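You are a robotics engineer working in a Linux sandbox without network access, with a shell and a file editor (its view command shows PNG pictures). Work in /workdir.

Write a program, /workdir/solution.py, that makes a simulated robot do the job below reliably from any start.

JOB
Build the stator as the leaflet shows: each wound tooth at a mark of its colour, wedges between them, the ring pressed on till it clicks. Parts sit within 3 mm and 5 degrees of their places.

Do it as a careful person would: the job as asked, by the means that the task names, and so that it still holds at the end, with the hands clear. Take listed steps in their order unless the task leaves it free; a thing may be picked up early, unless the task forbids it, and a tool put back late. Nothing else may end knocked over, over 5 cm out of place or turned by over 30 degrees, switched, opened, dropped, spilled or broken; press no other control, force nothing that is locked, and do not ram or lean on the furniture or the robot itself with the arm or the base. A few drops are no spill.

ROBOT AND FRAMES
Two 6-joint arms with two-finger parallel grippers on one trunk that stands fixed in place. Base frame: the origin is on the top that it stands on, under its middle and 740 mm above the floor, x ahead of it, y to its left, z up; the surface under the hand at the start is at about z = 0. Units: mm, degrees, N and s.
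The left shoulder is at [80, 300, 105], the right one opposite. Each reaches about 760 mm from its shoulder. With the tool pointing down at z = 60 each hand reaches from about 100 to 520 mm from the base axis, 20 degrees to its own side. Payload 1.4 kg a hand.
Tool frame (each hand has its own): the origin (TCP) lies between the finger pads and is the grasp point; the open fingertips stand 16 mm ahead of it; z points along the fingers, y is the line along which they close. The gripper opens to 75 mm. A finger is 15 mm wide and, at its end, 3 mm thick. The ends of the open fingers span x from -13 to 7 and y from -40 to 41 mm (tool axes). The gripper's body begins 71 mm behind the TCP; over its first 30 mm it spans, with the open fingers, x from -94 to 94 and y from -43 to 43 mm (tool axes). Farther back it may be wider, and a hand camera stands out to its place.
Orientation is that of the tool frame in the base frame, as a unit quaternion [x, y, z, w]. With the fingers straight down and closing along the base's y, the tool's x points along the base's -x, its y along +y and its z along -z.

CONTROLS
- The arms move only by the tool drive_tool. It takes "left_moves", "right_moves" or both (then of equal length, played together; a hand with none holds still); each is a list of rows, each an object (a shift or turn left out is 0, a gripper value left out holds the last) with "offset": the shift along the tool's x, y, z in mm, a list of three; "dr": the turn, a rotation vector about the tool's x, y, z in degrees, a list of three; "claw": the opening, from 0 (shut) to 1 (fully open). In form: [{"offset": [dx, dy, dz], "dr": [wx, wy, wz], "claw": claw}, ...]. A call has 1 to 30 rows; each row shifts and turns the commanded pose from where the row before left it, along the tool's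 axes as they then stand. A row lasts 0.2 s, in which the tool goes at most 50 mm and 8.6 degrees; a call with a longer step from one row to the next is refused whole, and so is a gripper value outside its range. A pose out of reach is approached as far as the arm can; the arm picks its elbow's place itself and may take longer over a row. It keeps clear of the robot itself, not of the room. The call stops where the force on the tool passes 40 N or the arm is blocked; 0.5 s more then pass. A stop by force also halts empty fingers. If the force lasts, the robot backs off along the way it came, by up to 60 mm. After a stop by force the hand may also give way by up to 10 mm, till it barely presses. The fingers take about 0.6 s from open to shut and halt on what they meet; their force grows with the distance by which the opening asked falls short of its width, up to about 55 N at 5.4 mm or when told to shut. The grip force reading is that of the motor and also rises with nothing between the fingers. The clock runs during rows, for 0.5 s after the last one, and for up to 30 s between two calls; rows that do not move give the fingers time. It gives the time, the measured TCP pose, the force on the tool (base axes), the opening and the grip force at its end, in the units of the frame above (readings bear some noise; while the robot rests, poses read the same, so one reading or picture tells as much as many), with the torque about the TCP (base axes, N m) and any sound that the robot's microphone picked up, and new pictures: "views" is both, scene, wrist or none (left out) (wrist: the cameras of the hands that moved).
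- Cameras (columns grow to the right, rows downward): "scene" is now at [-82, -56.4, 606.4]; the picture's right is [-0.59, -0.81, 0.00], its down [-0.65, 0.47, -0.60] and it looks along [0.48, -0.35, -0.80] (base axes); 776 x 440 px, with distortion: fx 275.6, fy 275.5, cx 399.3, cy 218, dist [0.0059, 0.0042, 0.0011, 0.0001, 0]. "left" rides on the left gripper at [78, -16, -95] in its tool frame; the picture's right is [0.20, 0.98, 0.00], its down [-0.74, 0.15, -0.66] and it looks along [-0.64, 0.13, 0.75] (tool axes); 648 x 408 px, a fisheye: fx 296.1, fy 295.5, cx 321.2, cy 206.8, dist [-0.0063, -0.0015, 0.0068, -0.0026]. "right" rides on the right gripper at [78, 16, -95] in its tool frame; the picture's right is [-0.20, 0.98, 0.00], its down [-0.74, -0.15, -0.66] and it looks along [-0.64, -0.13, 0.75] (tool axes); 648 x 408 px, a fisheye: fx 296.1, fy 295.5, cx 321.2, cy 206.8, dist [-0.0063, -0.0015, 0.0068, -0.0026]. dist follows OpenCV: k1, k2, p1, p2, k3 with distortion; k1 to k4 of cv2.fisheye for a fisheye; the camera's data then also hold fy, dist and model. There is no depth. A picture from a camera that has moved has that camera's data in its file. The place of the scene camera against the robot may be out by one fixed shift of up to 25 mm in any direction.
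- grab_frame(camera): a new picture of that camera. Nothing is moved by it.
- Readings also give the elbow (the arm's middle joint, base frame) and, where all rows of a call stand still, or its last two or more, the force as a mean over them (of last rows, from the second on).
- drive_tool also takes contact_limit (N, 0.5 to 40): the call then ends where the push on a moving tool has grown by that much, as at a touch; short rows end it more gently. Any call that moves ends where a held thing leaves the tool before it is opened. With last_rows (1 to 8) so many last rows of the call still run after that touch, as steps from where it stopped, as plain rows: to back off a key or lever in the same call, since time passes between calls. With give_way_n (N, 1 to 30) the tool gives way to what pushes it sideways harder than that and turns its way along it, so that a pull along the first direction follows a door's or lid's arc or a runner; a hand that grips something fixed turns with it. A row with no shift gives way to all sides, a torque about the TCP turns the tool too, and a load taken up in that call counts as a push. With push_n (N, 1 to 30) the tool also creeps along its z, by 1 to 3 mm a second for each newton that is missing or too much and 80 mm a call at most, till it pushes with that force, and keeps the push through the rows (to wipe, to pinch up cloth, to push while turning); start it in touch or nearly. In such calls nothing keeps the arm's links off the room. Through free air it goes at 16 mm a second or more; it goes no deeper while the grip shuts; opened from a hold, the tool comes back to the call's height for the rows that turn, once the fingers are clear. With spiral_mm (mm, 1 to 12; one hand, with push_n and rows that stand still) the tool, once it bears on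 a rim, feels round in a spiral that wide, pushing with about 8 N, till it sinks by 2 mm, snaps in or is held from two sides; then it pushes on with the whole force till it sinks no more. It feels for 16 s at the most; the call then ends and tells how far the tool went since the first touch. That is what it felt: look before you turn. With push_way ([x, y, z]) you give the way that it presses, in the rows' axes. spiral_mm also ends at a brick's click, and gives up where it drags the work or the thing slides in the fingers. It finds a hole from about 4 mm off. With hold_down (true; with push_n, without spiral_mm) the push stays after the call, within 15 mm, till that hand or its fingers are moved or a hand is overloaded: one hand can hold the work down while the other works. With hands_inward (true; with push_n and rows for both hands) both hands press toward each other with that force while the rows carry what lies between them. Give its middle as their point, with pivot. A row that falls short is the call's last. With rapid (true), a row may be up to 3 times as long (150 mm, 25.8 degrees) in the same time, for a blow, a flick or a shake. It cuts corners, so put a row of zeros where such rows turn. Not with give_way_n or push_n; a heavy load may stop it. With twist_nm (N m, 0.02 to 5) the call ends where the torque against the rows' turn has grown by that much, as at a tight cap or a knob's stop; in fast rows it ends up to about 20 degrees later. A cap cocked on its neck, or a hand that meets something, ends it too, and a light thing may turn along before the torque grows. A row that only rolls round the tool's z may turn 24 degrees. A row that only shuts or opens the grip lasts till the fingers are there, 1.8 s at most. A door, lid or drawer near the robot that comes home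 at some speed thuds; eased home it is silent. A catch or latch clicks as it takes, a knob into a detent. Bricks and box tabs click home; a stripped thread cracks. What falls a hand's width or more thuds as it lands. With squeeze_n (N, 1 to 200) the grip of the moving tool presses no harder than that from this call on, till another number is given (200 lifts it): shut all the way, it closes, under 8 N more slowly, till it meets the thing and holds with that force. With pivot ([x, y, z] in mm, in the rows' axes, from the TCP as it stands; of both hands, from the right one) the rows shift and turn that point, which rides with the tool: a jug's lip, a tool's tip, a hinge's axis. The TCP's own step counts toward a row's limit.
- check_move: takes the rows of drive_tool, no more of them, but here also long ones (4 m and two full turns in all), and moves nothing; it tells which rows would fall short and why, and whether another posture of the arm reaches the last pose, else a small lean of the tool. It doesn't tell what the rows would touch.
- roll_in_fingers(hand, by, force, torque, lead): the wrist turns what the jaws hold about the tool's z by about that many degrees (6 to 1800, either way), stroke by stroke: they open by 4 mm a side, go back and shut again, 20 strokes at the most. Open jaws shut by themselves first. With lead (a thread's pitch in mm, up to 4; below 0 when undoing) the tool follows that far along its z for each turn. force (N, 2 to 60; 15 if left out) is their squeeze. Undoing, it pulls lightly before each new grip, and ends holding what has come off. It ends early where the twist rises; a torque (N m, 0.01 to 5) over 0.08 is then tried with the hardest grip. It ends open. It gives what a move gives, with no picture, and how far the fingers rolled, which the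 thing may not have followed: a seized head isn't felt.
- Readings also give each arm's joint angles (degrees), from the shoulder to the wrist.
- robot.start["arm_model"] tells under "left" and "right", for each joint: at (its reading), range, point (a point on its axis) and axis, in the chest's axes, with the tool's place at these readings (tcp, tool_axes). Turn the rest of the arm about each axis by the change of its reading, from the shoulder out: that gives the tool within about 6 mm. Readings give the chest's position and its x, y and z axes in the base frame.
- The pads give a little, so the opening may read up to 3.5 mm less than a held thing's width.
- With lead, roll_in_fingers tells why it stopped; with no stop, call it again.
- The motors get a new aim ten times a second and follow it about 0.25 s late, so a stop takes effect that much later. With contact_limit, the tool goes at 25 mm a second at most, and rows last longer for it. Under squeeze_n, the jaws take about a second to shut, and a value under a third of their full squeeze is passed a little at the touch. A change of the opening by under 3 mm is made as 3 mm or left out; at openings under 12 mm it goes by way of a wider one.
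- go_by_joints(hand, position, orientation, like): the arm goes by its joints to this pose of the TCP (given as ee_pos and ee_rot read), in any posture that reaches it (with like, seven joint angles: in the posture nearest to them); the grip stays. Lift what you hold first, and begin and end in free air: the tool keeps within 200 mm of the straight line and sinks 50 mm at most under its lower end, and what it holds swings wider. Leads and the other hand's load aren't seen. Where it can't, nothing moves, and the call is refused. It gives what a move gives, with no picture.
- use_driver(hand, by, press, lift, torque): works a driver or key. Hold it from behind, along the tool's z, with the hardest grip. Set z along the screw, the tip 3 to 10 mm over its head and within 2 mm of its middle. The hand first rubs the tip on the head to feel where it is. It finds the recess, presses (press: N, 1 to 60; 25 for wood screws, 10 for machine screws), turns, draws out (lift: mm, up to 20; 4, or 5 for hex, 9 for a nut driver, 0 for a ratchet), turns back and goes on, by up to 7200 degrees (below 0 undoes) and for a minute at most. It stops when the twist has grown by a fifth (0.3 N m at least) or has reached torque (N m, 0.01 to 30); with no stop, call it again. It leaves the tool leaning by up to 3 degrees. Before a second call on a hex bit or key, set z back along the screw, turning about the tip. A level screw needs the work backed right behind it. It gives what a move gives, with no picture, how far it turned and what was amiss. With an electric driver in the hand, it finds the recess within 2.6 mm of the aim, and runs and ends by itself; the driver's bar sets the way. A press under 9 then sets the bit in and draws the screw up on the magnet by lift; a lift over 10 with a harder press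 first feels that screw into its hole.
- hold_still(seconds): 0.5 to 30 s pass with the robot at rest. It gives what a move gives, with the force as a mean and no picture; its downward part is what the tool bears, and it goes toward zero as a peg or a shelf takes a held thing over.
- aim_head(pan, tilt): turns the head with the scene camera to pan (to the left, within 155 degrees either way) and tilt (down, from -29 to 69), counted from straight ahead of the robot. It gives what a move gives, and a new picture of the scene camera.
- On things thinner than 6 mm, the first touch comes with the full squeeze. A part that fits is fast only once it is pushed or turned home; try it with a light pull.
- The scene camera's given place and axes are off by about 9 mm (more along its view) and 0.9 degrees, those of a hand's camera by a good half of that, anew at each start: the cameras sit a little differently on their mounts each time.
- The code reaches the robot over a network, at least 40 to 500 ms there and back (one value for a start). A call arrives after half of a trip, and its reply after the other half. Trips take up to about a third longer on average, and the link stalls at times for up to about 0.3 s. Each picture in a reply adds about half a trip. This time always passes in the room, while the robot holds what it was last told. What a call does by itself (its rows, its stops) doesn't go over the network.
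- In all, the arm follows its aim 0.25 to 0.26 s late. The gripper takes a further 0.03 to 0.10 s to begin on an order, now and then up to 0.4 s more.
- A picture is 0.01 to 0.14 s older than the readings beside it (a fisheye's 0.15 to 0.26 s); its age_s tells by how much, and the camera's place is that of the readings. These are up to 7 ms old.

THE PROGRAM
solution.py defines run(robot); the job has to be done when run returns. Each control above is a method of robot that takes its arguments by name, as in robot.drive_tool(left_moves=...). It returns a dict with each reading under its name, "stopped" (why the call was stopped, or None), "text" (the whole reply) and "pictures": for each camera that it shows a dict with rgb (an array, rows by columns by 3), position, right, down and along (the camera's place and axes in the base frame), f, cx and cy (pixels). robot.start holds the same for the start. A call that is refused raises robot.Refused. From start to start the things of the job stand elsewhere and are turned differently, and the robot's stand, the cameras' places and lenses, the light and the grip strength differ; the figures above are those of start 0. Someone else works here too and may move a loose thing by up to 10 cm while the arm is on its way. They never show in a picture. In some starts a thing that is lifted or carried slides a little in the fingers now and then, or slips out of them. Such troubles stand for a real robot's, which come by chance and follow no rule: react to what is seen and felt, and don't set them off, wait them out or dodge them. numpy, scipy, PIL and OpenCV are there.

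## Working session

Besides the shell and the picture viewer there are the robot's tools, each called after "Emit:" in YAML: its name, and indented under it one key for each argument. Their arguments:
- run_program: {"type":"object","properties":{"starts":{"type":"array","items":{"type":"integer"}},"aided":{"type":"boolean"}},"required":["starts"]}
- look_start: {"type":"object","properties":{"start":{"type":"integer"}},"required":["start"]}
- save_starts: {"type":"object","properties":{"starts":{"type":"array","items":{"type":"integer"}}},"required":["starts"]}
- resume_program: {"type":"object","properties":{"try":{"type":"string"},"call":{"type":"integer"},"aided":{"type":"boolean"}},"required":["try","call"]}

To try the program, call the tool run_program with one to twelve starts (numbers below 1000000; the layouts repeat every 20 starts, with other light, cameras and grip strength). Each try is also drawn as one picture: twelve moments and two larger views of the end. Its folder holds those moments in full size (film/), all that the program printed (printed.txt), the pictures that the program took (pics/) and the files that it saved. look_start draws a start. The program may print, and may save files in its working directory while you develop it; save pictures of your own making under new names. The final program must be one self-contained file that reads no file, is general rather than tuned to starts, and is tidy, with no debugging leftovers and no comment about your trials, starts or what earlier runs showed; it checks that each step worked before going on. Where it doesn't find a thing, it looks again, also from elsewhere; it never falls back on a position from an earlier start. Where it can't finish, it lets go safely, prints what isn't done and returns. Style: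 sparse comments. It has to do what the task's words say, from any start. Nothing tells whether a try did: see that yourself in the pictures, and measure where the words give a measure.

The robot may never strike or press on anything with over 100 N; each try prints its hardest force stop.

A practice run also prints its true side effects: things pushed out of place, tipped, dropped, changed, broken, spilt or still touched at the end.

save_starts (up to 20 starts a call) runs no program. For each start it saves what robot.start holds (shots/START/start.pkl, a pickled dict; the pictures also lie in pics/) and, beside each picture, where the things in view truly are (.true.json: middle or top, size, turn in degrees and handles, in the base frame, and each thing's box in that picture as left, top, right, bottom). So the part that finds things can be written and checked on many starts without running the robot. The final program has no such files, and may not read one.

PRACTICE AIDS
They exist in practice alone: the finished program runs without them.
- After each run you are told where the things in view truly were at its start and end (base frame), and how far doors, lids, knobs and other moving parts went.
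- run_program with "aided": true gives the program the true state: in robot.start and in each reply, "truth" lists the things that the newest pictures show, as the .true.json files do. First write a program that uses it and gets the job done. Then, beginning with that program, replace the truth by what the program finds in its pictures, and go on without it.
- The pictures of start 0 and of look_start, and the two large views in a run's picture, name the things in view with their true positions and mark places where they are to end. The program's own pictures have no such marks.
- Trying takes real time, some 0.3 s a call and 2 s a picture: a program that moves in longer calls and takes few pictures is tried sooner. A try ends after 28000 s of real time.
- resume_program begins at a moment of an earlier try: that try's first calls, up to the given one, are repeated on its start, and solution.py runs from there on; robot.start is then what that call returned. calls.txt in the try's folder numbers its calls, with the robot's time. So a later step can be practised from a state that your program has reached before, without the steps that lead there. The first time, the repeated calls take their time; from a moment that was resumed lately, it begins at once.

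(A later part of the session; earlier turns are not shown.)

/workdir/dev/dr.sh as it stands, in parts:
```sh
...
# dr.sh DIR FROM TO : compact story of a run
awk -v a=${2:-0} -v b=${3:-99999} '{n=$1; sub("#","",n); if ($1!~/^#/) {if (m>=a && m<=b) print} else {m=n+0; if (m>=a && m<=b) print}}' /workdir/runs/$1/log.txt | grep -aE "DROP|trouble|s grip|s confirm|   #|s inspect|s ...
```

Emit:
run_program:
  starts: [229,232,261,262,264,266,269,270,271,273,276,272]
  aided: true

```text
start 229: the program ran to its end; ended at 908 s after 935 calls; force stops 0; side effects: none; picture: runs/056_start229/film.png
truly, at the start (base frame, mm): red wound tooth middle [464.0, 248.0, 34.0], turned -18.0 degrees; yellow wound tooth middle [166.0, 438.0, 34.0], turned 47.0 degrees; blue wound tooth middle [410.0, 405.0, 34.0], turned 13.0 degrees; yellow wound tooth middle [329.0, 519.0, 34.0], turned 8.0 degrees; blue wound tooth middle [450.0, 487.0, 34.0], turned -9.0 degrees; red wound tooth middle [261.0, 314.0, 34.0], turned -23.0 degrees; yellow wound tooth middle [293.0, 417.0, 34.0], turned -68.0 degrees; blue wound tooth middle [447.0, 345.0, 34.0], turned 12.0 degrees; cream spacer wedge middle [189.0, -37.0, 45.0], turned -116.0 degrees; cream spacer wedge middle [167.0, -84.0, 45.0], turned -116.0 degrees; cream spacer wedge middle [144.0, -131.0, 45.0], turned -116.0 degrees; cream spacer wedge middle [225.0, -54.0, 45.0], turned -116.0 degrees; cream spacer wedge middle [203.0, -101.0, 45.0], turned -116.0 degrees; cream spacer wedge middle [181.0, -148.0, 45.0], turned -116.0 degrees; cream spacer wedge middle [261.0, -72.0, 45.0], turned -116.0 degrees; cream spacer wedge middle [239.0, -119.0, 45.0], turned -116.0 degrees
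truly, at the end (base frame, mm): red wound tooth middle [385.0, 191.0, 42.0], turned 60.0 degrees; yellow wound tooth middle [345.0, 198.0, 42.0], turned 100.0 degrees; blue wound tooth middle [310.0, 177.0, 42.0], turned 140.0 degrees; red wound tooth middle [384.0, 89.0, 42.0], turned -59.0 degrees; yellow wound tooth middle [310.0, 102.0, 42.0], turned -140.0 degrees; blue wound tooth middle [345.0, 82.0, 42.0], turned -100.0 degrees; red wound tooth middle [297.0, 140.0, 42.0], turned 180.0 degrees; yellow wound tooth middle [410.0, 120.0, 42.0], turned -20.0 degrees; blue wound tooth middle [410.0, 161.0, 42.0], turned 19.0 degrees; cream spacer wedge middle [327.0, 190.0, 47.0], turned 120.0 degrees; cream spacer wedge middle [399.0, 177.0, 47.0], turned 40.0 degrees; cream spacer wedge middle [365.0, 83.0, 47.0], turned -80.0 degrees; cream spacer wedge middle [398.0, 103.0, 47.0], turned -41.0 degrees; cream spacer wedge middle [301.0, 120.0, 47.0], turned -160.0 degrees; cream spacer wedge middle [413.0, 141.0, 47.0], turned 0.0 degrees; cream spacer wedge middle [301.0, 159.0, 47.0], turned 160.0 degrees

start 232: the program ran to its end; ended at 1365 s after 743 calls; force stops 0; side effects: none; picture: runs/056_start232/film.png
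truly, at the start (base frame, mm): red wound tooth middle [405.0, 362.0, 34.0], turned 13.0 degrees; yellow wound tooth middle [131.0, 481.0, 34.0], turned 6.0 degrees; blue wound tooth middle [393.0, 495.0, 34.0], turned 7.0 degrees; red wound tooth middle [197.0, 477.0, 34.0], turned 13.0 degrees; yellow wound tooth middle [206.0, 569.0, 34.0], turned -13.0 degrees; blue wound tooth middle [392.0, 568.0, 34.0], turned 2.0 degrees; red wound tooth middle [212.0, 406.0, 34.0], turned 31.0 degrees; yellow wound tooth middle [320.0, 532.0, 34.0], turned -20.0 degrees; blue wound tooth middle [280.0, 442.0, 34.0], turned -35.0 degrees; cream spacer wedge middle [88.0, 87.0, 45.0], turned -72.0 degrees; cream spacer wedge middle [104.0, 38.0, 45.0], turned -72.0 degrees; cream spacer wedge middle [120.0, -12.0, 45.0], turned -72.0 degrees; cream spacer wedge middle [126.0, 99.0, 45.0], turned -72.0 degrees; cream spacer wedge middle [142.0, 50.0, 45.0], turned -72.0 degrees; cream spacer wedge middle [158.0, 0.0, 45.0], turned -72.0 degrees; cream spacer wedge middle [164.0, 112.0, 45.0], turned -72.0 degrees
truly, at the end (base frame, mm): red wound tooth middle [385.0, 291.0, 42.0], turned 60.0 degrees; yellow wound tooth middle [410.0, 220.0, 42.0], turned -20.0 degrees; blue wound tooth middle [344.0, 183.0, 42.0], turned -99.0 degrees; red wound tooth middle [296.0, 240.0, 42.0], turned -180.0 degrees; yellow wound tooth middle [310.0, 203.0, 42.0], turned -139.0 degrees; blue wound tooth middle [410.0, 260.0, 42.0], turned 20.0 degrees; red wound tooth middle [384.0, 190.0, 42.0], turned -60.0 degrees; yellow wound tooth middle [344.0, 298.0, 42.0], turned 100.0 degrees; blue wound tooth middle [310.0, 278.0, 42.0], turned 140.0 degrees; cream spacer wedge middle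 [303.0, 260.0, 47.0], turned 160.0 degrees; cream spacer wedge middle [326.0, 291.0, 47.0], turned 120.0 degrees; cream spacer wedge middle [399.0, 203.0, 47.0], turned -40.0 degrees; cream spacer wedge middle [300.0, 220.0, 47.0], turned -160.0 degrees; cream spacer wedge middle [365.0, 299.0, 47.0], turned 80.0 degrees; cream spacer wedge middle [401.0, 279.0, 47.0], turned 39.0 degrees; cream spacer wedge middle [414.0, 240.0, 47.0], turned 0.0 degrees

start 261: the program ran to its end; ended at 818 s after 718 calls; force stops 0; side effects: none; picture: runs/056_start261/film.png
truly, at the start (base frame, mm): red wound tooth middle [414.0, 222.0, 34.0], turned 6.0 degrees; yellow wound tooth middle [170.0, 260.0, 34.0], turned -17.0 degrees; blue wound tooth middle [426.0, 302.0, 34.0], turned -77.0 degrees; red wound tooth middle [250.0, 330.0, 34.0], turned -7.0 degrees; yellow wound tooth middle [214.0, 399.0, 34.0], turned 91.0 degrees; blue wound tooth middle [304.0, 424.0, 34.0], turned 15.0 degrees; red wound tooth middle [225.0, 148.0, 34.0], turned -35.0 degrees; yellow wound tooth middle [331.0, 306.0, 34.0], turned 4.0 degrees; blue wound tooth middle [309.0, 246.0, 34.0], turned -16.0 degrees; cream spacer wedge middle [210.0, -119.0, 45.0], turned -84.0 degrees; cream spacer wedge middle [215.0, -171.0, 45.0], turned -84.0 degrees; cream spacer wedge middle [220.0, -223.0, 45.0], turned -84.0 degrees; cream spacer wedge middle [250.0, -115.0, 45.0], turned -84.0 degrees; cream spacer wedge middle [255.0, -167.0, 45.0], turned -84.0 degrees; cream spacer wedge middle [260.0, -219.0, 45.0], turned -84.0 degrees; cream spacer wedge middle [289.0, -111.0, 45.0], turned -84.0 degrees
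truly, at the end (base frame, mm): red wound tooth middle [384.0, -11.0, 42.0], turned -60.0 degrees; yellow wound tooth middle [410.0, 20.0, 42.0], turned -20.0 degrees; blue wound tooth middle [345.0, -18.0, 42.0], turned -100.0 degrees; red wound tooth middle [384.0, 90.0, 42.0], turned 60.0 degrees; yellow wound tooth middle [345.0, 98.0, 42.0], turned 100.0 degrees; blue wound tooth middle [310.0, 78.0, 42.0], turned 141.0 degrees; red wound tooth middle [296.0, 40.0, 42.0], turned -178.0 degrees; yellow wound tooth middle [310.0, 2.0, 42.0], turned -140.0 degrees; blue wound tooth middle [410.0, 60.0, 42.0], turned 20.0 degrees; cream spacer wedge middle [300.0, 60.0, 47.0], turned 162.0 degrees; cream spacer wedge middle [398.0, 76.0, 47.0], turned 40.0 degrees; cream spacer wedge middle [301.0, 20.0, 47.0], turned -159.0 degrees; cream spacer wedge middle [365.0, 98.0, 47.0], turned 81.0 degrees; cream spacer wedge middle [412.0, 40.0, 47.0], turned 0.0 degrees; cream spacer wedge middle [399.0, 3.0, 47.0], turned -41.0 degrees; cream spacer wedge middle [327.0, 90.0, 47.0], turned 120.0 degrees

start 262: the program ran to its end; ended at 821 s after 710 calls; force stops 0; side effects: none; picture: runs/056_start262/film.png
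truly, at the start (base frame, mm): red wound tooth middle [419.0, 370.0, 34.0], turned -128.0 degrees; yellow wound tooth middle [140.0, 524.0, 34.0], turned 11.0 degrees; blue wound tooth middle [458.0, 461.0, 34.0], turned 26.0 degrees; red wound tooth middle [122.0, 427.0, 34.0], turned -16.0 degrees; yellow wound tooth middle [267.0, 571.0, 34.0], turned 6.0 degrees; blue wound tooth middle [364.0, 638.0, 34.0], turned 7.0 degrees; red wound tooth middle [196.0, 341.0, 34.0], turned 36.0 degrees; yellow wound tooth middle [237.0, 428.0, 34.0], turned -11.0 degrees; blue wound tooth middle [290.0, 344.0, 34.0], turned -34.0 degrees; cream spacer wedge middle [142.0, 100.0, 45.0], turned -87.0 degrees; cream spacer wedge middle [144.0, 48.0, 45.0], turned -87.0 degrees; cream spacer wedge middle [147.0, -4.0, 45.0], turned -87.0 degrees; cream spacer wedge middle [182.0, 102.0, 45.0], turned -87.0 degrees; cream spacer wedge middle [184.0, 50.0, 45.0], turned -87.0 degrees; cream spacer wedge middle [187.0, -2.0, 45.0], turned -87.0 degrees; cream spacer wedge middle [222.0, 104.0, 45.0], turned -87.0 degrees
truly, at the end (base frame, mm): red wound tooth middle [297.0, 240.0, 42.0], turned -180.0 degrees; yellow wound tooth middle [345.0, 298.0, 42.0], turned 99.0 degrees; blue wound tooth middle [310.0, 278.0, 42.0], turned 140.0 degrees; red wound tooth middle [384.0, 189.0, 42.0], turned -60.0 degrees; yellow wound tooth middle [311.0, 203.0, 42.0], turned -140.0 degrees; blue wound tooth middle [410.0, 260.0, 42.0], turned 20.0 degrees; red wound tooth middle [384.0, 291.0, 42.0], turned 59.0 degrees; yellow wound tooth middle [410.0, 220.0, 42.0], turned -20.0 degrees; blue wound tooth middle [344.0, 182.0, 42.0], turned -100.0 degrees; cream spacer wedge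 middle [365.0, 297.0, 47.0], turned 80.0 degrees; cream spacer wedge middle [326.0, 290.0, 47.0], turned 120.0 degrees; cream spacer wedge middle [400.0, 203.0, 47.0], turned -40.0 degrees; cream spacer wedge middle [301.0, 260.0, 47.0], turned 160.0 degrees; cream spacer wedge middle [326.0, 190.0, 47.0], turned -120.0 degrees; cream spacer wedge middle [399.0, 276.0, 47.0], turned 40.0 degrees; cream spacer wedge middle [300.0, 220.0, 47.0], turned -160.0 degrees

start 264: the program ran to its end; ended at 944 s after 812 calls; force stops 0; side effects: none; picture: runs/056_start264/film.png
truly, at the start (base frame, mm): red wound tooth middle [391.0, 170.0, 34.0], turned 7.0 degrees; yellow wound tooth middle [170.0, 321.0, 34.0], turned 15.0 degrees; blue wound tooth middle [395.0, 327.0, 34.0], turned -13.0 degrees; red wound tooth middle [272.0, 309.0, 34.0], turned -9.0 degrees; yellow wound tooth middle [272.0, 420.0, 34.0], turned -20.0 degrees; blue wound tooth middle [459.0, 367.0, 34.0], turned -114.0 degrees; red wound tooth middle [228.0, 215.0, 34.0], turned 174.0 degrees; yellow wound tooth middle [418.0, 231.0, 34.0], turned 9.0 degrees; blue wound tooth middle [317.0, 191.0, 34.0], turned -23.0 degrees; cream spacer wedge middle [185.0, -152.0, 45.0], turned -81.0 degrees; cream spacer wedge middle [193.0, -204.0, 45.0], turned -81.0 degrees; cream spacer wedge middle [201.0, -255.0, 45.0], turned -81.0 degrees; cream spacer wedge middle [224.0, -146.0, 45.0], turned -81.0 degrees; cream spacer wedge middle [232.0, -198.0, 45.0], turned -81.0 degrees; cream spacer wedge middle [240.0, -249.0, 45.0], turned -81.0 degrees; cream spacer wedge middle [264.0, -140.0, 45.0], turned -81.0 degrees
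truly, at the end (base frame, mm): red wound tooth middle [385.0, -11.0, 42.0], turned -61.0 degrees; yellow wound tooth middle [410.0, 19.0, 42.0], turned -20.0 degrees; blue wound tooth middle [410.0, 60.0, 42.0], turned 20.0 degrees; red wound tooth middle [384.0, 91.0, 42.0], turned 61.0 degrees; yellow wound tooth middle [310.0, 2.0, 42.0], turned -141.0 degrees; blue wound tooth middle [345.0, -17.0, 42.0], turned -100.0 degrees; red wound tooth middle [296.0, 40.0, 42.0], turned -180.0 degrees; yellow wound tooth middle [345.0, 97.0, 42.0], turned 101.0 degrees; blue wound tooth middle [310.0, 77.0, 42.0], turned 139.0 degrees; cream spacer wedge middle [400.0, 78.0, 47.0], turned 41.0 degrees; cream spacer wedge middle [301.0, 21.0, 47.0], turned -160.0 degrees; cream spacer wedge middle [299.0, 60.0, 47.0], turned 160.0 degrees; cream spacer wedge middle [365.0, 96.0, 47.0], turned 81.0 degrees; cream spacer wedge middle [326.0, -10.0, 47.0], turned -120.0 degrees; cream spacer wedge middle [399.0, 3.0, 47.0], turned -40.0 degrees; cream spacer wedge middle [412.0, 40.0, 47.0], turned 0.0 degrees

start 266: the program ran to its end; ended at 895 s after 731 calls; force stops 0; side effects: none; picture: runs/056_start266/film.png
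truly, at the start (base frame, mm): red wound tooth middle [460.0, 77.0, 34.0], turned 168.0 degrees; yellow wound tooth middle [248.0, 325.0, 34.0], turned -16.0 degrees; blue wound tooth middle [432.0, 192.0, 34.0], turned -5.0 degrees; red wound tooth middle [232.0, 241.0, 34.0], turned -46.0 degrees; yellow wound tooth middle [349.0, 305.0, 34.0], turned 17.0 degrees; blue wound tooth middle [437.0, 267.0, 34.0], turned -26.0 degrees; red wound tooth middle [251.0, 84.0, 34.0], turned -28.0 degrees; yellow wound tooth middle [306.0, 240.0, 34.0], turned -153.0 degrees; blue wound tooth middle [393.0, 98.0, 34.0], turned -35.0 degrees; cream spacer wedge middle [151.0, -180.0, 45.0], turned -78.0 degrees; cream spacer wedge middle [162.0, -231.0, 45.0], turned -78.0 degrees; cream spacer wedge middle [173.0, -282.0, 45.0], turned -78.0 degrees; cream spacer wedge middle [191.0, -172.0, 45.0], turned -78.0 degrees; cream spacer wedge middle [201.0, -223.0, 45.0], turned -78.0 degrees; cream spacer wedge middle [212.0, -274.0, 45.0], turned -78.0 degrees; cream spacer wedge middle [230.0, -164.0, 45.0], turned -78.0 degrees
truly, at the end (base frame, mm): red wound tooth middle [296.0, -60.0, 42.0], turned -178.0 degrees; yellow wound tooth middle [345.0, -3.0, 42.0], turned 100.0 degrees; blue wound tooth middle [310.0, -22.0, 42.0], turned 142.0 degrees; red wound tooth middle [385.0, -9.0, 42.0], turned 61.0 degrees; yellow wound tooth middle [410.0, -81.0, 42.0], turned -19.0 degrees; blue wound tooth middle [345.0, -118.0, 42.0], turned -99.0 degrees; red wound tooth middle [384.0, -111.0, 42.0], turned -58.0 degrees; yellow wound tooth middle [310.0, -97.0, 42.0], turned -139.0 degrees; blue wound tooth middle [410.0, -40.0, 42.0], turned 21.0 degrees; cream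 spacer wedge middle [325.0, -112.0, 47.0], turned -119.0 degrees; cream spacer wedge middle [301.0, -40.0, 47.0], turned 162.0 degrees; cream spacer wedge middle [399.0, -97.0, 47.0], turned -39.0 degrees; cream spacer wedge middle [365.0, -4.0, 47.0], turned 81.0 degrees; cream spacer wedge middle [326.0, -9.0, 47.0], turned 120.0 degrees; cream spacer wedge middle [365.0, -117.0, 47.0], turned -79.0 degrees; cream spacer wedge middle [301.0, -79.0, 47.0], turned -160.0 degrees

start 269: the program ran to its end; ended at 875 s after 744 calls; force stops 0; side effects: none; picture: runs/056_start269/film.png
truly, at the start (base frame, mm): red wound tooth middle [464.0, 248.0, 34.0], turned -18.0 degrees; yellow wound tooth middle [166.0, 438.0, 34.0], turned 47.0 degrees; blue wound tooth middle [410.0, 405.0, 34.0], turned 13.0 degrees; red wound tooth middle [150.0, 331.0, 34.0], turned 15.0 degrees; yellow wound tooth middle [329.0, 519.0, 34.0], turned 8.0 degrees; blue wound tooth middle [450.0, 487.0, 34.0], turned -9.0 degrees; red wound tooth middle [261.0, 314.0, 34.0], turned -23.0 degrees; yellow wound tooth middle [293.0, 417.0, 34.0], turned -68.0 degrees; blue wound tooth middle [447.0, 345.0, 34.0], turned 12.0 degrees; cream spacer wedge middle [189.0, -37.0, 45.0], turned -116.0 degrees; cream spacer wedge middle [167.0, -84.0, 45.0], turned -116.0 degrees; cream spacer wedge middle [144.0, -131.0, 45.0], turned -116.0 degrees; cream spacer wedge middle [225.0, -54.0, 45.0], turned -116.0 degrees; cream spacer wedge middle [203.0, -101.0, 45.0], turned -116.0 degrees; cream spacer wedge middle [181.0, -148.0, 45.0], turned -116.0 degrees; cream spacer wedge middle [261.0, -72.0, 45.0], turned -116.0 degrees
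truly, at the end (base frame, mm): red wound tooth middle [384.0, 89.0, 42.0], turned -60.0 degrees; yellow wound tooth middle [345.0, 197.0, 42.0], turned 100.0 degrees; blue wound tooth middle [310.0, 177.0, 42.0], turned 140.0 degrees; red wound tooth middle [297.0, 140.0, 42.0], turned 180.0 degrees; yellow wound tooth middle [410.0, 120.0, 42.0], turned -20.0 degrees; blue wound tooth middle [345.0, 82.0, 42.0], turned -100.0 degrees; red wound tooth middle [384.0, 191.0, 42.0], turned 61.0 degrees; yellow wound tooth middle [310.0, 102.0, 42.0], turned -140.0 degrees; blue wound tooth middle [410.0, 160.0, 42.0], turned 20.0 degrees; cream spacer wedge middle [301.0, 159.0, 47.0], turned 160.0 degrees; cream spacer wedge middle [364.0, 83.0, 47.0], turned -80.0 degrees; cream spacer wedge middle [400.0, 103.0, 47.0], turned -40.0 degrees; cream spacer wedge middle [300.0, 120.0, 47.0], turned -161.0 degrees; cream spacer wedge middle [365.0, 197.0, 47.0], turned 79.0 degrees; cream spacer wedge middle [413.0, 140.0, 47.0], turned 0.0 degrees; cream spacer wedge middle [327.0, 91.0, 47.0], turned -120.0 degrees

start 270: the program ran to its end; ended at 732 s after 589 calls; force stops 0; side effects: none; picture: runs/056_start270/film.png
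truly, at the start (base frame, mm): red wound tooth middle [436.0, 280.0, 34.0], turned -4.0 degrees; yellow wound tooth middle [153.0, 446.0, 34.0], turned 22.0 degrees; blue wound tooth middle [462.0, 358.0, 34.0], turned 35.0 degrees; red wound tooth middle [161.0, 310.0, 34.0], turned -105.0 degrees; yellow wound tooth middle [320.0, 512.0, 34.0], turned -49.0 degrees; blue wound tooth middle [464.0, 510.0, 34.0], turned -13.0 degrees; red wound tooth middle [293.0, 254.0, 34.0], turned -4.0 degrees; yellow wound tooth middle [277.0, 436.0, 34.0], turned -29.0 degrees; blue wound tooth middle [378.0, 379.0, 34.0], turned 115.0 degrees; cream spacer wedge middle [104.0, 14.0, 45.0], turned -86.0 degrees; cream spacer wedge middle [107.0, -38.0, 45.0], turned -86.0 degrees; cream spacer wedge middle [111.0, -90.0, 45.0], turned -86.0 degrees; cream spacer wedge middle [144.0, 17.0, 45.0], turned -86.0 degrees; cream spacer wedge middle [147.0, -35.0, 45.0], turned -86.0 degrees; cream spacer wedge middle [151.0, -87.0, 45.0], turned -86.0 degrees; cream spacer wedge middle [183.0, 20.0, 45.0], turned -86.0 degrees
truly, at the end (base frame, mm): red wound tooth middle [384.0, 191.0, 42.0], turned 59.0 degrees; yellow wound tooth middle [345.0, 198.0, 42.0], turned 100.0 degrees; blue wound tooth middle [410.0, 161.0, 42.0], turned 20.0 degrees; red wound tooth middle [384.0, 90.0, 42.0], turned -60.0 degrees; yellow wound tooth middle [410.0, 121.0, 42.0], turned -22.0 degrees; blue wound tooth middle [345.0, 83.0, 42.0], turned -100.0 degrees; red wound tooth middle [297.0, 140.0, 42.0], turned -179.0 degrees; yellow wound tooth middle [310.0, 102.0, 42.0], turned -141.0 degrees; blue wound tooth middle [310.0, 178.0, 42.0], turned 141.0 degrees; cream spacer wedge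 middle [399.0, 104.0, 47.0], turned -40.0 degrees; cream spacer wedge middle [398.0, 176.0, 47.0], turned 39.0 degrees; cream spacer wedge middle [327.0, 189.0, 47.0], turned 121.0 degrees; cream spacer wedge middle [365.0, 84.0, 47.0], turned -81.0 degrees; cream spacer wedge middle [326.0, 89.0, 47.0], turned -121.0 degrees; cream spacer wedge middle [302.0, 160.0, 47.0], turned 161.0 degrees; cream spacer wedge middle [412.0, 141.0, 47.0], turned 0.0 degrees

start 271: the program ran to its end; ended at 998 s after 931 calls; force stops 0; side effects: none; picture: runs/056_start271/film.png
truly, at the start (base frame, mm): red wound tooth middle [323.0, 163.0, 34.0], turned -33.0 degrees; yellow wound tooth middle [225.0, 395.0, 34.0], turned 19.0 degrees; blue wound tooth middle [419.0, 315.0, 34.0], turned 4.0 degrees; red wound tooth middle [164.0, 283.0, 34.0], turned 5.0 degrees; yellow wound tooth middle [281.0, 328.0, 34.0], turned -13.0 degrees; blue wound tooth middle [402.0, 433.0, 34.0], turned -11.0 degrees; red wound tooth middle [222.0, 205.0, 34.0], turned 26.0 degrees; yellow wound tooth middle [409.0, 250.0, 34.0], turned -140.0 degrees; blue wound tooth middle [403.0, 156.0, 34.0], turned 13.0 degrees; cream spacer wedge middle [146.0, -76.0, 45.0], turned -54.0 degrees; cream spacer wedge middle [176.0, -118.0, 45.0], turned -54.0 degrees; cream spacer wedge middle [207.0, -160.0, 45.0], turned -54.0 degrees; cream spacer wedge middle [178.0, -53.0, 45.0], turned -54.0 degrees; cream spacer wedge middle [208.0, -95.0, 45.0], turned -54.0 degrees; cream spacer wedge middle [239.0, -137.0, 45.0], turned -54.0 degrees; cream spacer wedge middle [210.0, -29.0, 45.0], turned -54.0 degrees
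truly, at the end (base frame, mm): red wound tooth middle [297.0, 40.0, 42.0], turned 180.0 degrees; yellow wound tooth middle [345.0, 97.0, 42.0], turned 100.0 degrees; blue wound tooth middle [410.0, 61.0, 42.0], turned 19.0 degrees; red wound tooth middle [384.0, 91.0, 42.0], turned 58.0 degrees; yellow wound tooth middle [410.0, 19.0, 42.0], turned -19.0 degrees; blue wound tooth middle [310.0, 77.0, 42.0], turned 140.0 degrees; red wound tooth middle [384.0, -11.0, 42.0], turned -60.0 degrees; yellow wound tooth middle [310.0, 2.0, 42.0], turned -139.0 degrees; blue wound tooth middle [345.0, -18.0, 42.0], turned -100.0 degrees; cream spacer wedge middle [326.0, 90.0, 47.0], turned 119.0 degrees; cream spacer wedge middle [414.0, 41.0, 47.0], turned 0.0 degrees; cream spacer wedge middle [326.0, -10.0, 47.0], turned -120.0 degrees; cream spacer wedge middle [302.0, 59.0, 47.0], turned 160.0 degrees; cream spacer wedge middle [398.0, 78.0, 47.0], turned 38.0 degrees; cream spacer wedge middle [365.0, -17.0, 47.0], turned -80.0 degrees; cream spacer wedge middle [302.0, 21.0, 47.0], turned -160.0 degrees

start 273: the program ran to its end; ended at 867 s after 605 calls; force stops 0; side effects: none; picture: runs/056_start273/film.png
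truly, at the start (base frame, mm): red wound tooth middle [422.0, 185.0, 34.0], turned 1.0 degrees; yellow wound tooth middle [171.0, 310.0, 34.0], turned -21.0 degrees; blue wound tooth middle [421.0, 299.0, 34.0], turned -5.0 degrees; red wound tooth middle [246.0, 335.0, 34.0], turned 6.0 degrees; yellow wound tooth middle [341.0, 367.0, 34.0], turned -3.0 degrees; blue wound tooth middle [430.0, 401.0, 34.0], turned -5.0 degrees; red wound tooth middle [265.0, 241.0, 34.0], turned 145.0 degrees; yellow wound tooth middle [196.0, 218.0, 34.0], turned -16.0 degrees; blue wound tooth middle [365.0, 197.0, 34.0], turned 91.0 degrees; cream spacer wedge middle [187.0, -12.0, 45.0], turned -129.0 degrees; cream spacer wedge middle [154.0, -52.0, 45.0], turned -129.0 degrees; cream spacer wedge middle [121.0, -92.0, 45.0], turned -129.0 degrees; cream spacer wedge middle [218.0, -37.0, 45.0], turned -129.0 degrees; cream spacer wedge middle [185.0, -77.0, 45.0], turned -129.0 degrees; cream spacer wedge middle [152.0, -118.0, 45.0], turned -129.0 degrees; cream spacer wedge middle [249.0, -62.0, 45.0], turned -129.0 degrees
truly, at the end (base frame, mm): red wound tooth middle [384.0, -11.0, 42.0], turned -59.0 degrees; yellow wound tooth middle [310.0, 2.0, 42.0], turned -141.0 degrees; blue wound tooth middle [310.0, 78.0, 42.0], turned 141.0 degrees; red wound tooth middle [296.0, 41.0, 42.0], turned -179.0 degrees; yellow wound tooth middle [410.0, 20.0, 42.0], turned -19.0 degrees; blue wound tooth middle [345.0, -18.0, 42.0], turned -101.0 degrees; red wound tooth middle [384.0, 91.0, 42.0], turned 59.0 degrees; yellow wound tooth middle [345.0, 98.0, 42.0], turned 100.0 degrees; blue wound tooth middle [410.0, 60.0, 42.0], turned 19.0 degrees; cream spacer wedge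 middle [301.0, 21.0, 47.0], turned -160.0 degrees; cream spacer wedge middle [325.0, -11.0, 47.0], turned -121.0 degrees; cream spacer wedge middle [398.0, 3.0, 47.0], turned -39.0 degrees; cream spacer wedge middle [325.0, 91.0, 47.0], turned 121.0 degrees; cream spacer wedge middle [300.0, 60.0, 47.0], turned 161.0 degrees; cream spacer wedge middle [413.0, 40.0, 47.0], turned 0.0 degrees; cream spacer wedge middle [398.0, 77.0, 47.0], turned 39.0 degrees

start 276: the program ran to its end; ended at 782 s after 560 calls; force stops 0; side effects: none; picture: runs/056_start276/film.png
truly, at the start (base frame, mm): red wound tooth middle [284.0, 59.0, 34.0], turned 25.0 degrees; yellow wound tooth middle [160.0, 271.0, 34.0], turned -31.0 degrees; blue wound tooth middle [494.0, 158.0, 34.0], turned 5.0 degrees; red wound tooth middle [155.0, 114.0, 34.0], turned 37.0 degrees; yellow wound tooth middle [294.0, 274.0, 34.0], turned -7.0 degrees; blue wound tooth middle [476.0, 298.0, 34.0], turned -14.0 degrees; red wound tooth middle [265.0, 177.0, 34.0], turned -175.0 degrees; yellow wound tooth middle [462.0, 225.0, 34.0], turned -15.0 degrees; blue wound tooth middle [385.0, 138.0, 34.0], turned 12.0 degrees; cream spacer wedge middle [160.0, -189.0, 45.0], turned -61.0 degrees; cream spacer wedge middle [186.0, -234.0, 45.0], turned -61.0 degrees; cream spacer wedge middle [211.0, -280.0, 45.0], turned -61.0 degrees; cream spacer wedge middle [195.0, -169.0, 45.0], turned -61.0 degrees; cream spacer wedge middle [221.0, -215.0, 45.0], turned -61.0 degrees; cream spacer wedge middle [246.0, -260.0, 45.0], turned -61.0 degrees; cream spacer wedge middle [230.0, -150.0, 45.0], turned -61.0 degrees
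truly, at the end (base frame, mm): red wound tooth middle [384.0, -111.0, 42.0], turned -61.0 degrees; yellow wound tooth middle [410.0, -81.0, 42.0], turned -19.0 degrees; blue wound tooth middle [345.0, -118.0, 42.0], turned -100.0 degrees; red wound tooth middle [385.0, -9.0, 42.0], turned 60.0 degrees; yellow wound tooth middle [311.0, -97.0, 42.0], turned -140.0 degrees; blue wound tooth middle [310.0, -22.0, 42.0], turned 140.0 degrees; red wound tooth middle [297.0, -60.0, 42.0], turned 179.0 degrees; yellow wound tooth middle [345.0, -2.0, 42.0], turned 100.0 degrees; blue wound tooth middle [410.0, -39.0, 42.0], turned 20.0 degrees; cream spacer wedge middle [399.0, -98.0, 47.0], turned -39.0 degrees; cream spacer wedge middle [302.0, -41.0, 47.0], turned 160.0 degrees; cream spacer wedge middle [327.0, -11.0, 47.0], turned 121.0 degrees; cream spacer wedge middle [302.0, -80.0, 47.0], turned -160.0 degrees; cream spacer wedge middle [326.0, -110.0, 47.0], turned -119.0 degrees; cream spacer wedge middle [365.0, -118.0, 47.0], turned -80.0 degrees; cream spacer wedge middle [365.0, -3.0, 47.0], turned 81.0 degrees

start 272: the program ran to its end; ended at 898 s after 608 calls; force stops 0; side effects: none; picture: runs/056_start272/film.png
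truly, at the start (base frame, mm): red wound tooth middle [405.0, 362.0, 34.0], turned 13.0 degrees; yellow wound tooth middle [131.0, 481.0, 34.0], turned 6.0 degrees; blue wound tooth middle [393.0, 495.0, 34.0], turned 7.0 degrees; red wound tooth middle [197.0, 477.0, 34.0], turned 13.0 degrees; yellow wound tooth middle [206.0, 569.0, 34.0], turned -13.0 degrees; blue wound tooth middle [392.0, 568.0, 34.0], turned 2.0 degrees; red wound tooth middle [212.0, 406.0, 34.0], turned 31.0 degrees; yellow wound tooth middle [320.0, 532.0, 34.0], turned -20.0 degrees; blue wound tooth middle [280.0, 442.0, 34.0], turned -35.0 degrees; cream spacer wedge middle [88.0, 87.0, 45.0], turned -72.0 degrees; cream spacer wedge middle [104.0, 38.0, 45.0], turned -72.0 degrees; cream spacer wedge middle [120.0, -12.0, 45.0], turned -72.0 degrees; cream spacer wedge middle [126.0, 99.0, 45.0], turned -72.0 degrees; cream spacer wedge middle [142.0, 50.0, 45.0], turned -72.0 degrees; cream spacer wedge middle [158.0, 0.0, 45.0], turned -72.0 degrees; cream spacer wedge middle [164.0, 112.0, 45.0], turned -72.0 degrees
truly, at the end (base frame, mm): red wound tooth middle [297.0, 240.0, 42.0], turned -180.0 degrees; yellow wound tooth middle [410.0, 220.0, 42.0], turned -20.0 degrees; blue wound tooth middle [310.0, 278.0, 42.0], turned 139.0 degrees; red wound tooth middle [384.0, 189.0, 42.0], turned -60.0 degrees; yellow wound tooth middle [345.0, 298.0, 42.0], turned 100.0 degrees; blue wound tooth middle [410.0, 261.0, 42.0], turned 20.0 degrees; red wound tooth middle [384.0, 291.0, 42.0], turned 60.0 degrees; yellow wound tooth middle [310.0, 202.0, 42.0], turned -140.0 degrees; blue wound tooth middle [344.0, 182.0, 42.0], turned -100.0 degrees; cream spacer wedge middle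 [326.0, 290.0, 47.0], turned 120.0 degrees; cream spacer wedge middle [326.0, 190.0, 47.0], turned -120.0 degrees; cream spacer wedge middle [267.0, -140.0, 4.0], turned 50.0 degrees; cream spacer wedge middle [301.0, 260.0, 47.0], turned 159.0 degrees; cream spacer wedge middle [365.0, 297.0, 47.0], turned 80.0 degrees; cream spacer wedge middle [399.0, 202.0, 47.0], turned -40.0 degrees; cream spacer wedge middle [301.0, 220.0, 47.0], turned -160.0 degrees
Not done: 1 x wedge to set, 1 x ring to set, the ring to press home; no way to bring a wedge to its place.
```

```bash
cd /workdir; for d in runs/056_start*; do echo "== $(basename $d) stands $(grep -ac 's stand ' $d/log.txt) regrips $(( $(grep -ac 's regrip' $d/log.txt) / 2 ))"; grep -aE "trouble|end filled|Error|File" $d/log.txt | sed -E 's/^(#[0-9]+ s[0-9]+) [0-9]+s/\1/; s/filled \[3, 3, 3, 9, 1\] clicked True//' | cut -c1-200 | awk '{k=$3$4$5$6$7} k!=p{print} {p=k}' | head -8; done
```

```text
== 056_start229 stands 1 regrips 4
#570 s44 trouble the wedge has slipped out @[185.2 -32.1 145.6]
#935 s103 end  t 907  tooth min [-0.7 -0.6 0.0 -1.1 0.0] max [0.3 0.9 0.0 0.9 0.0] wedge min [-0.8 -0.9 0.0 -1.1 0.0] max [0.5 0.9 0.0 -0.1 0.0]
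== 056_start232 stands 9 regrips 3
#90 s11 trouble the red tooth has slipped out @[201.6 -115.6 118.4]
#207 s34 trouble the yellow tooth has slipped out @[336.1 526.1 142.2]
#743 s134 end  t 1364  tooth min [-0.6 -0.7 0.0 0.1 0.0] max [0.2 0.7 0.0 1.1 0.0] wedge min [-2.0 -0.6 0.0 -0.9 0.0] max [2.9 0.5 0.0 0.1 0.0]
== 056_start261 stands 0 regrips 8
#718 s108 end  t 818  tooth min [-0.8 -0.3 0.0 0.1 0.0] max [0.1 0.4 0.0 2.1 0.0] wedge min [-1.2 -0.8 0.0 -0.9 0.0] max [1.6 0.3 0.0 2.1 0.0]
== 056_start262 stands 1 regrips 8
#710 s111 end  t 821  tooth min [-1.2 -0.6 0.0 -0.9 0.0] max [0.3 0.5 0.0 0.1 0.0] wedge min [-0.6 -0.7 0.0 0.1 0.0] max [1.2 0.6 0.0 0.1 0.0]
== 056_start264 stands 1 regrips 9
#812 s105 end  t 944  tooth min [-1.1 -0.8 0.0 -1.1 0.0] max [0.2 0.5 0.0 0.9 0.0] wedge min [-0.4 -0.9 0.0 -0.1 0.0] max [2.1 0.3 0.0 0.9 0.0]
== 056_start266 stands 0 regrips 8
#731 s106 end  t 895  tooth min [-0.8 -0.6 0.0 0.3 0.0] max [0.5 0.5 0.0 2.3 0.0] wedge min [-0.4 -0.5 0.0 0.3 0.0] max [2.5 0.3 0.0 2.3 1.0]
== 056_start269 stands 2 regrips 4
#744 s109 end  t 874  tooth min [-0.8 -0.4 0.0 -0.1 0.0] max [0.1 0.4 0.0 0.9 0.0] wedge min [-1.2 -1.1 0.0 -1.1 0.0] max [1.0 0.6 0.0 -0.1 0.0]
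== 056_start270 stands 1 regrips 4
#132 s16 trouble the yellow tooth has slipped out @[312.1 512.5 147.1]
#589 s102 end  t 732  tooth min [-0.8 -0.4 0.0 -2.2 0.0] max [0.4 0.3 0.0 0.8 0.0] wedge min [-1.6 -0.6 0.0 -1.2 0.0] max [1.7 0.4 0.0 0.8 0.0]
== 056_start271 stands 4 regrips 4
#159 s3 trouble a finger has landed on the red tooth @[172.3 285.7 59.8]
#448 s39 trouble the blue tooth has slipped out @[393.0 434.3 149.1]
#931 s119 end  t 998  tooth min [-0.8 -0.8 0.0 -2.1 0.0] max [0.1 1.0 0.0 0.9 0.0] wedge min [-1.2 -0.6 0.0 -2.1 0.0] max [1.6 1.5 0.0 -0.1 0.0]
== 056_start272 stands 2 regrips 1
#391 s64 trouble the wedge has slipped out @[334.2 140.4 176.6]
#466 s81 trouble the wedge cannot be made out @[323.4 69.0 109.3]
#472 s84 trouble the wedge is not where it was @[72.3 101.4 109.8]
#515 s96 trouble a finger has landed on the wedge @[204.0 -128.5 27.5]
#519 s97 trouble the wedge is out of reach @
#534 s102 trouble the wedge was not gripped @[241.9 -154.7 25.3]
#541 s105 trouble the wedge is not where it was @[83.3 106.2 104.5]
#565 s111 trouble the wedge was not gripped @[264.4 -104.9 23.8]
== 056_start273 stands 0 regrips 3
#554 s94 trouble the ring has slipped out @[521.1 -215.2 79.4]
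#605 s103 end  t 867  tooth min [-0.2 -0.8 0.0 -0.9 0.0] max [0.1 0.5 0.0 1.1 0.0] wedge min [-0.7 -0.6 0.0 -0.9 0.0] max [1.8 0.7 0.0 1.1 0.0]
== 056_start276 stands 0 regrips 1
#560 s97 end  t 782  tooth min [-1.1 -1.0 0.0 -0.9 0.0] max [0.2 1.0 0.0 1.1 0.0] wedge min [-0.9 -0.9 0.0 0.1 0.0] max [1.5 0.8 0.0 1.1 0.0]
```

```bash
cd /workdir && ls && wc -l src/*.py
```

```text
a.png
dev
pics
runs
shots
solution.py
src
start0
  118 src/a_geom.py
  180 src/b_shapes.py
  168 src/c_vision.py
  360 src/d_arm.py
  191 src/e_find.py
  141 src/f_plan.py
  790 src/g_job.py
 1948 total
```

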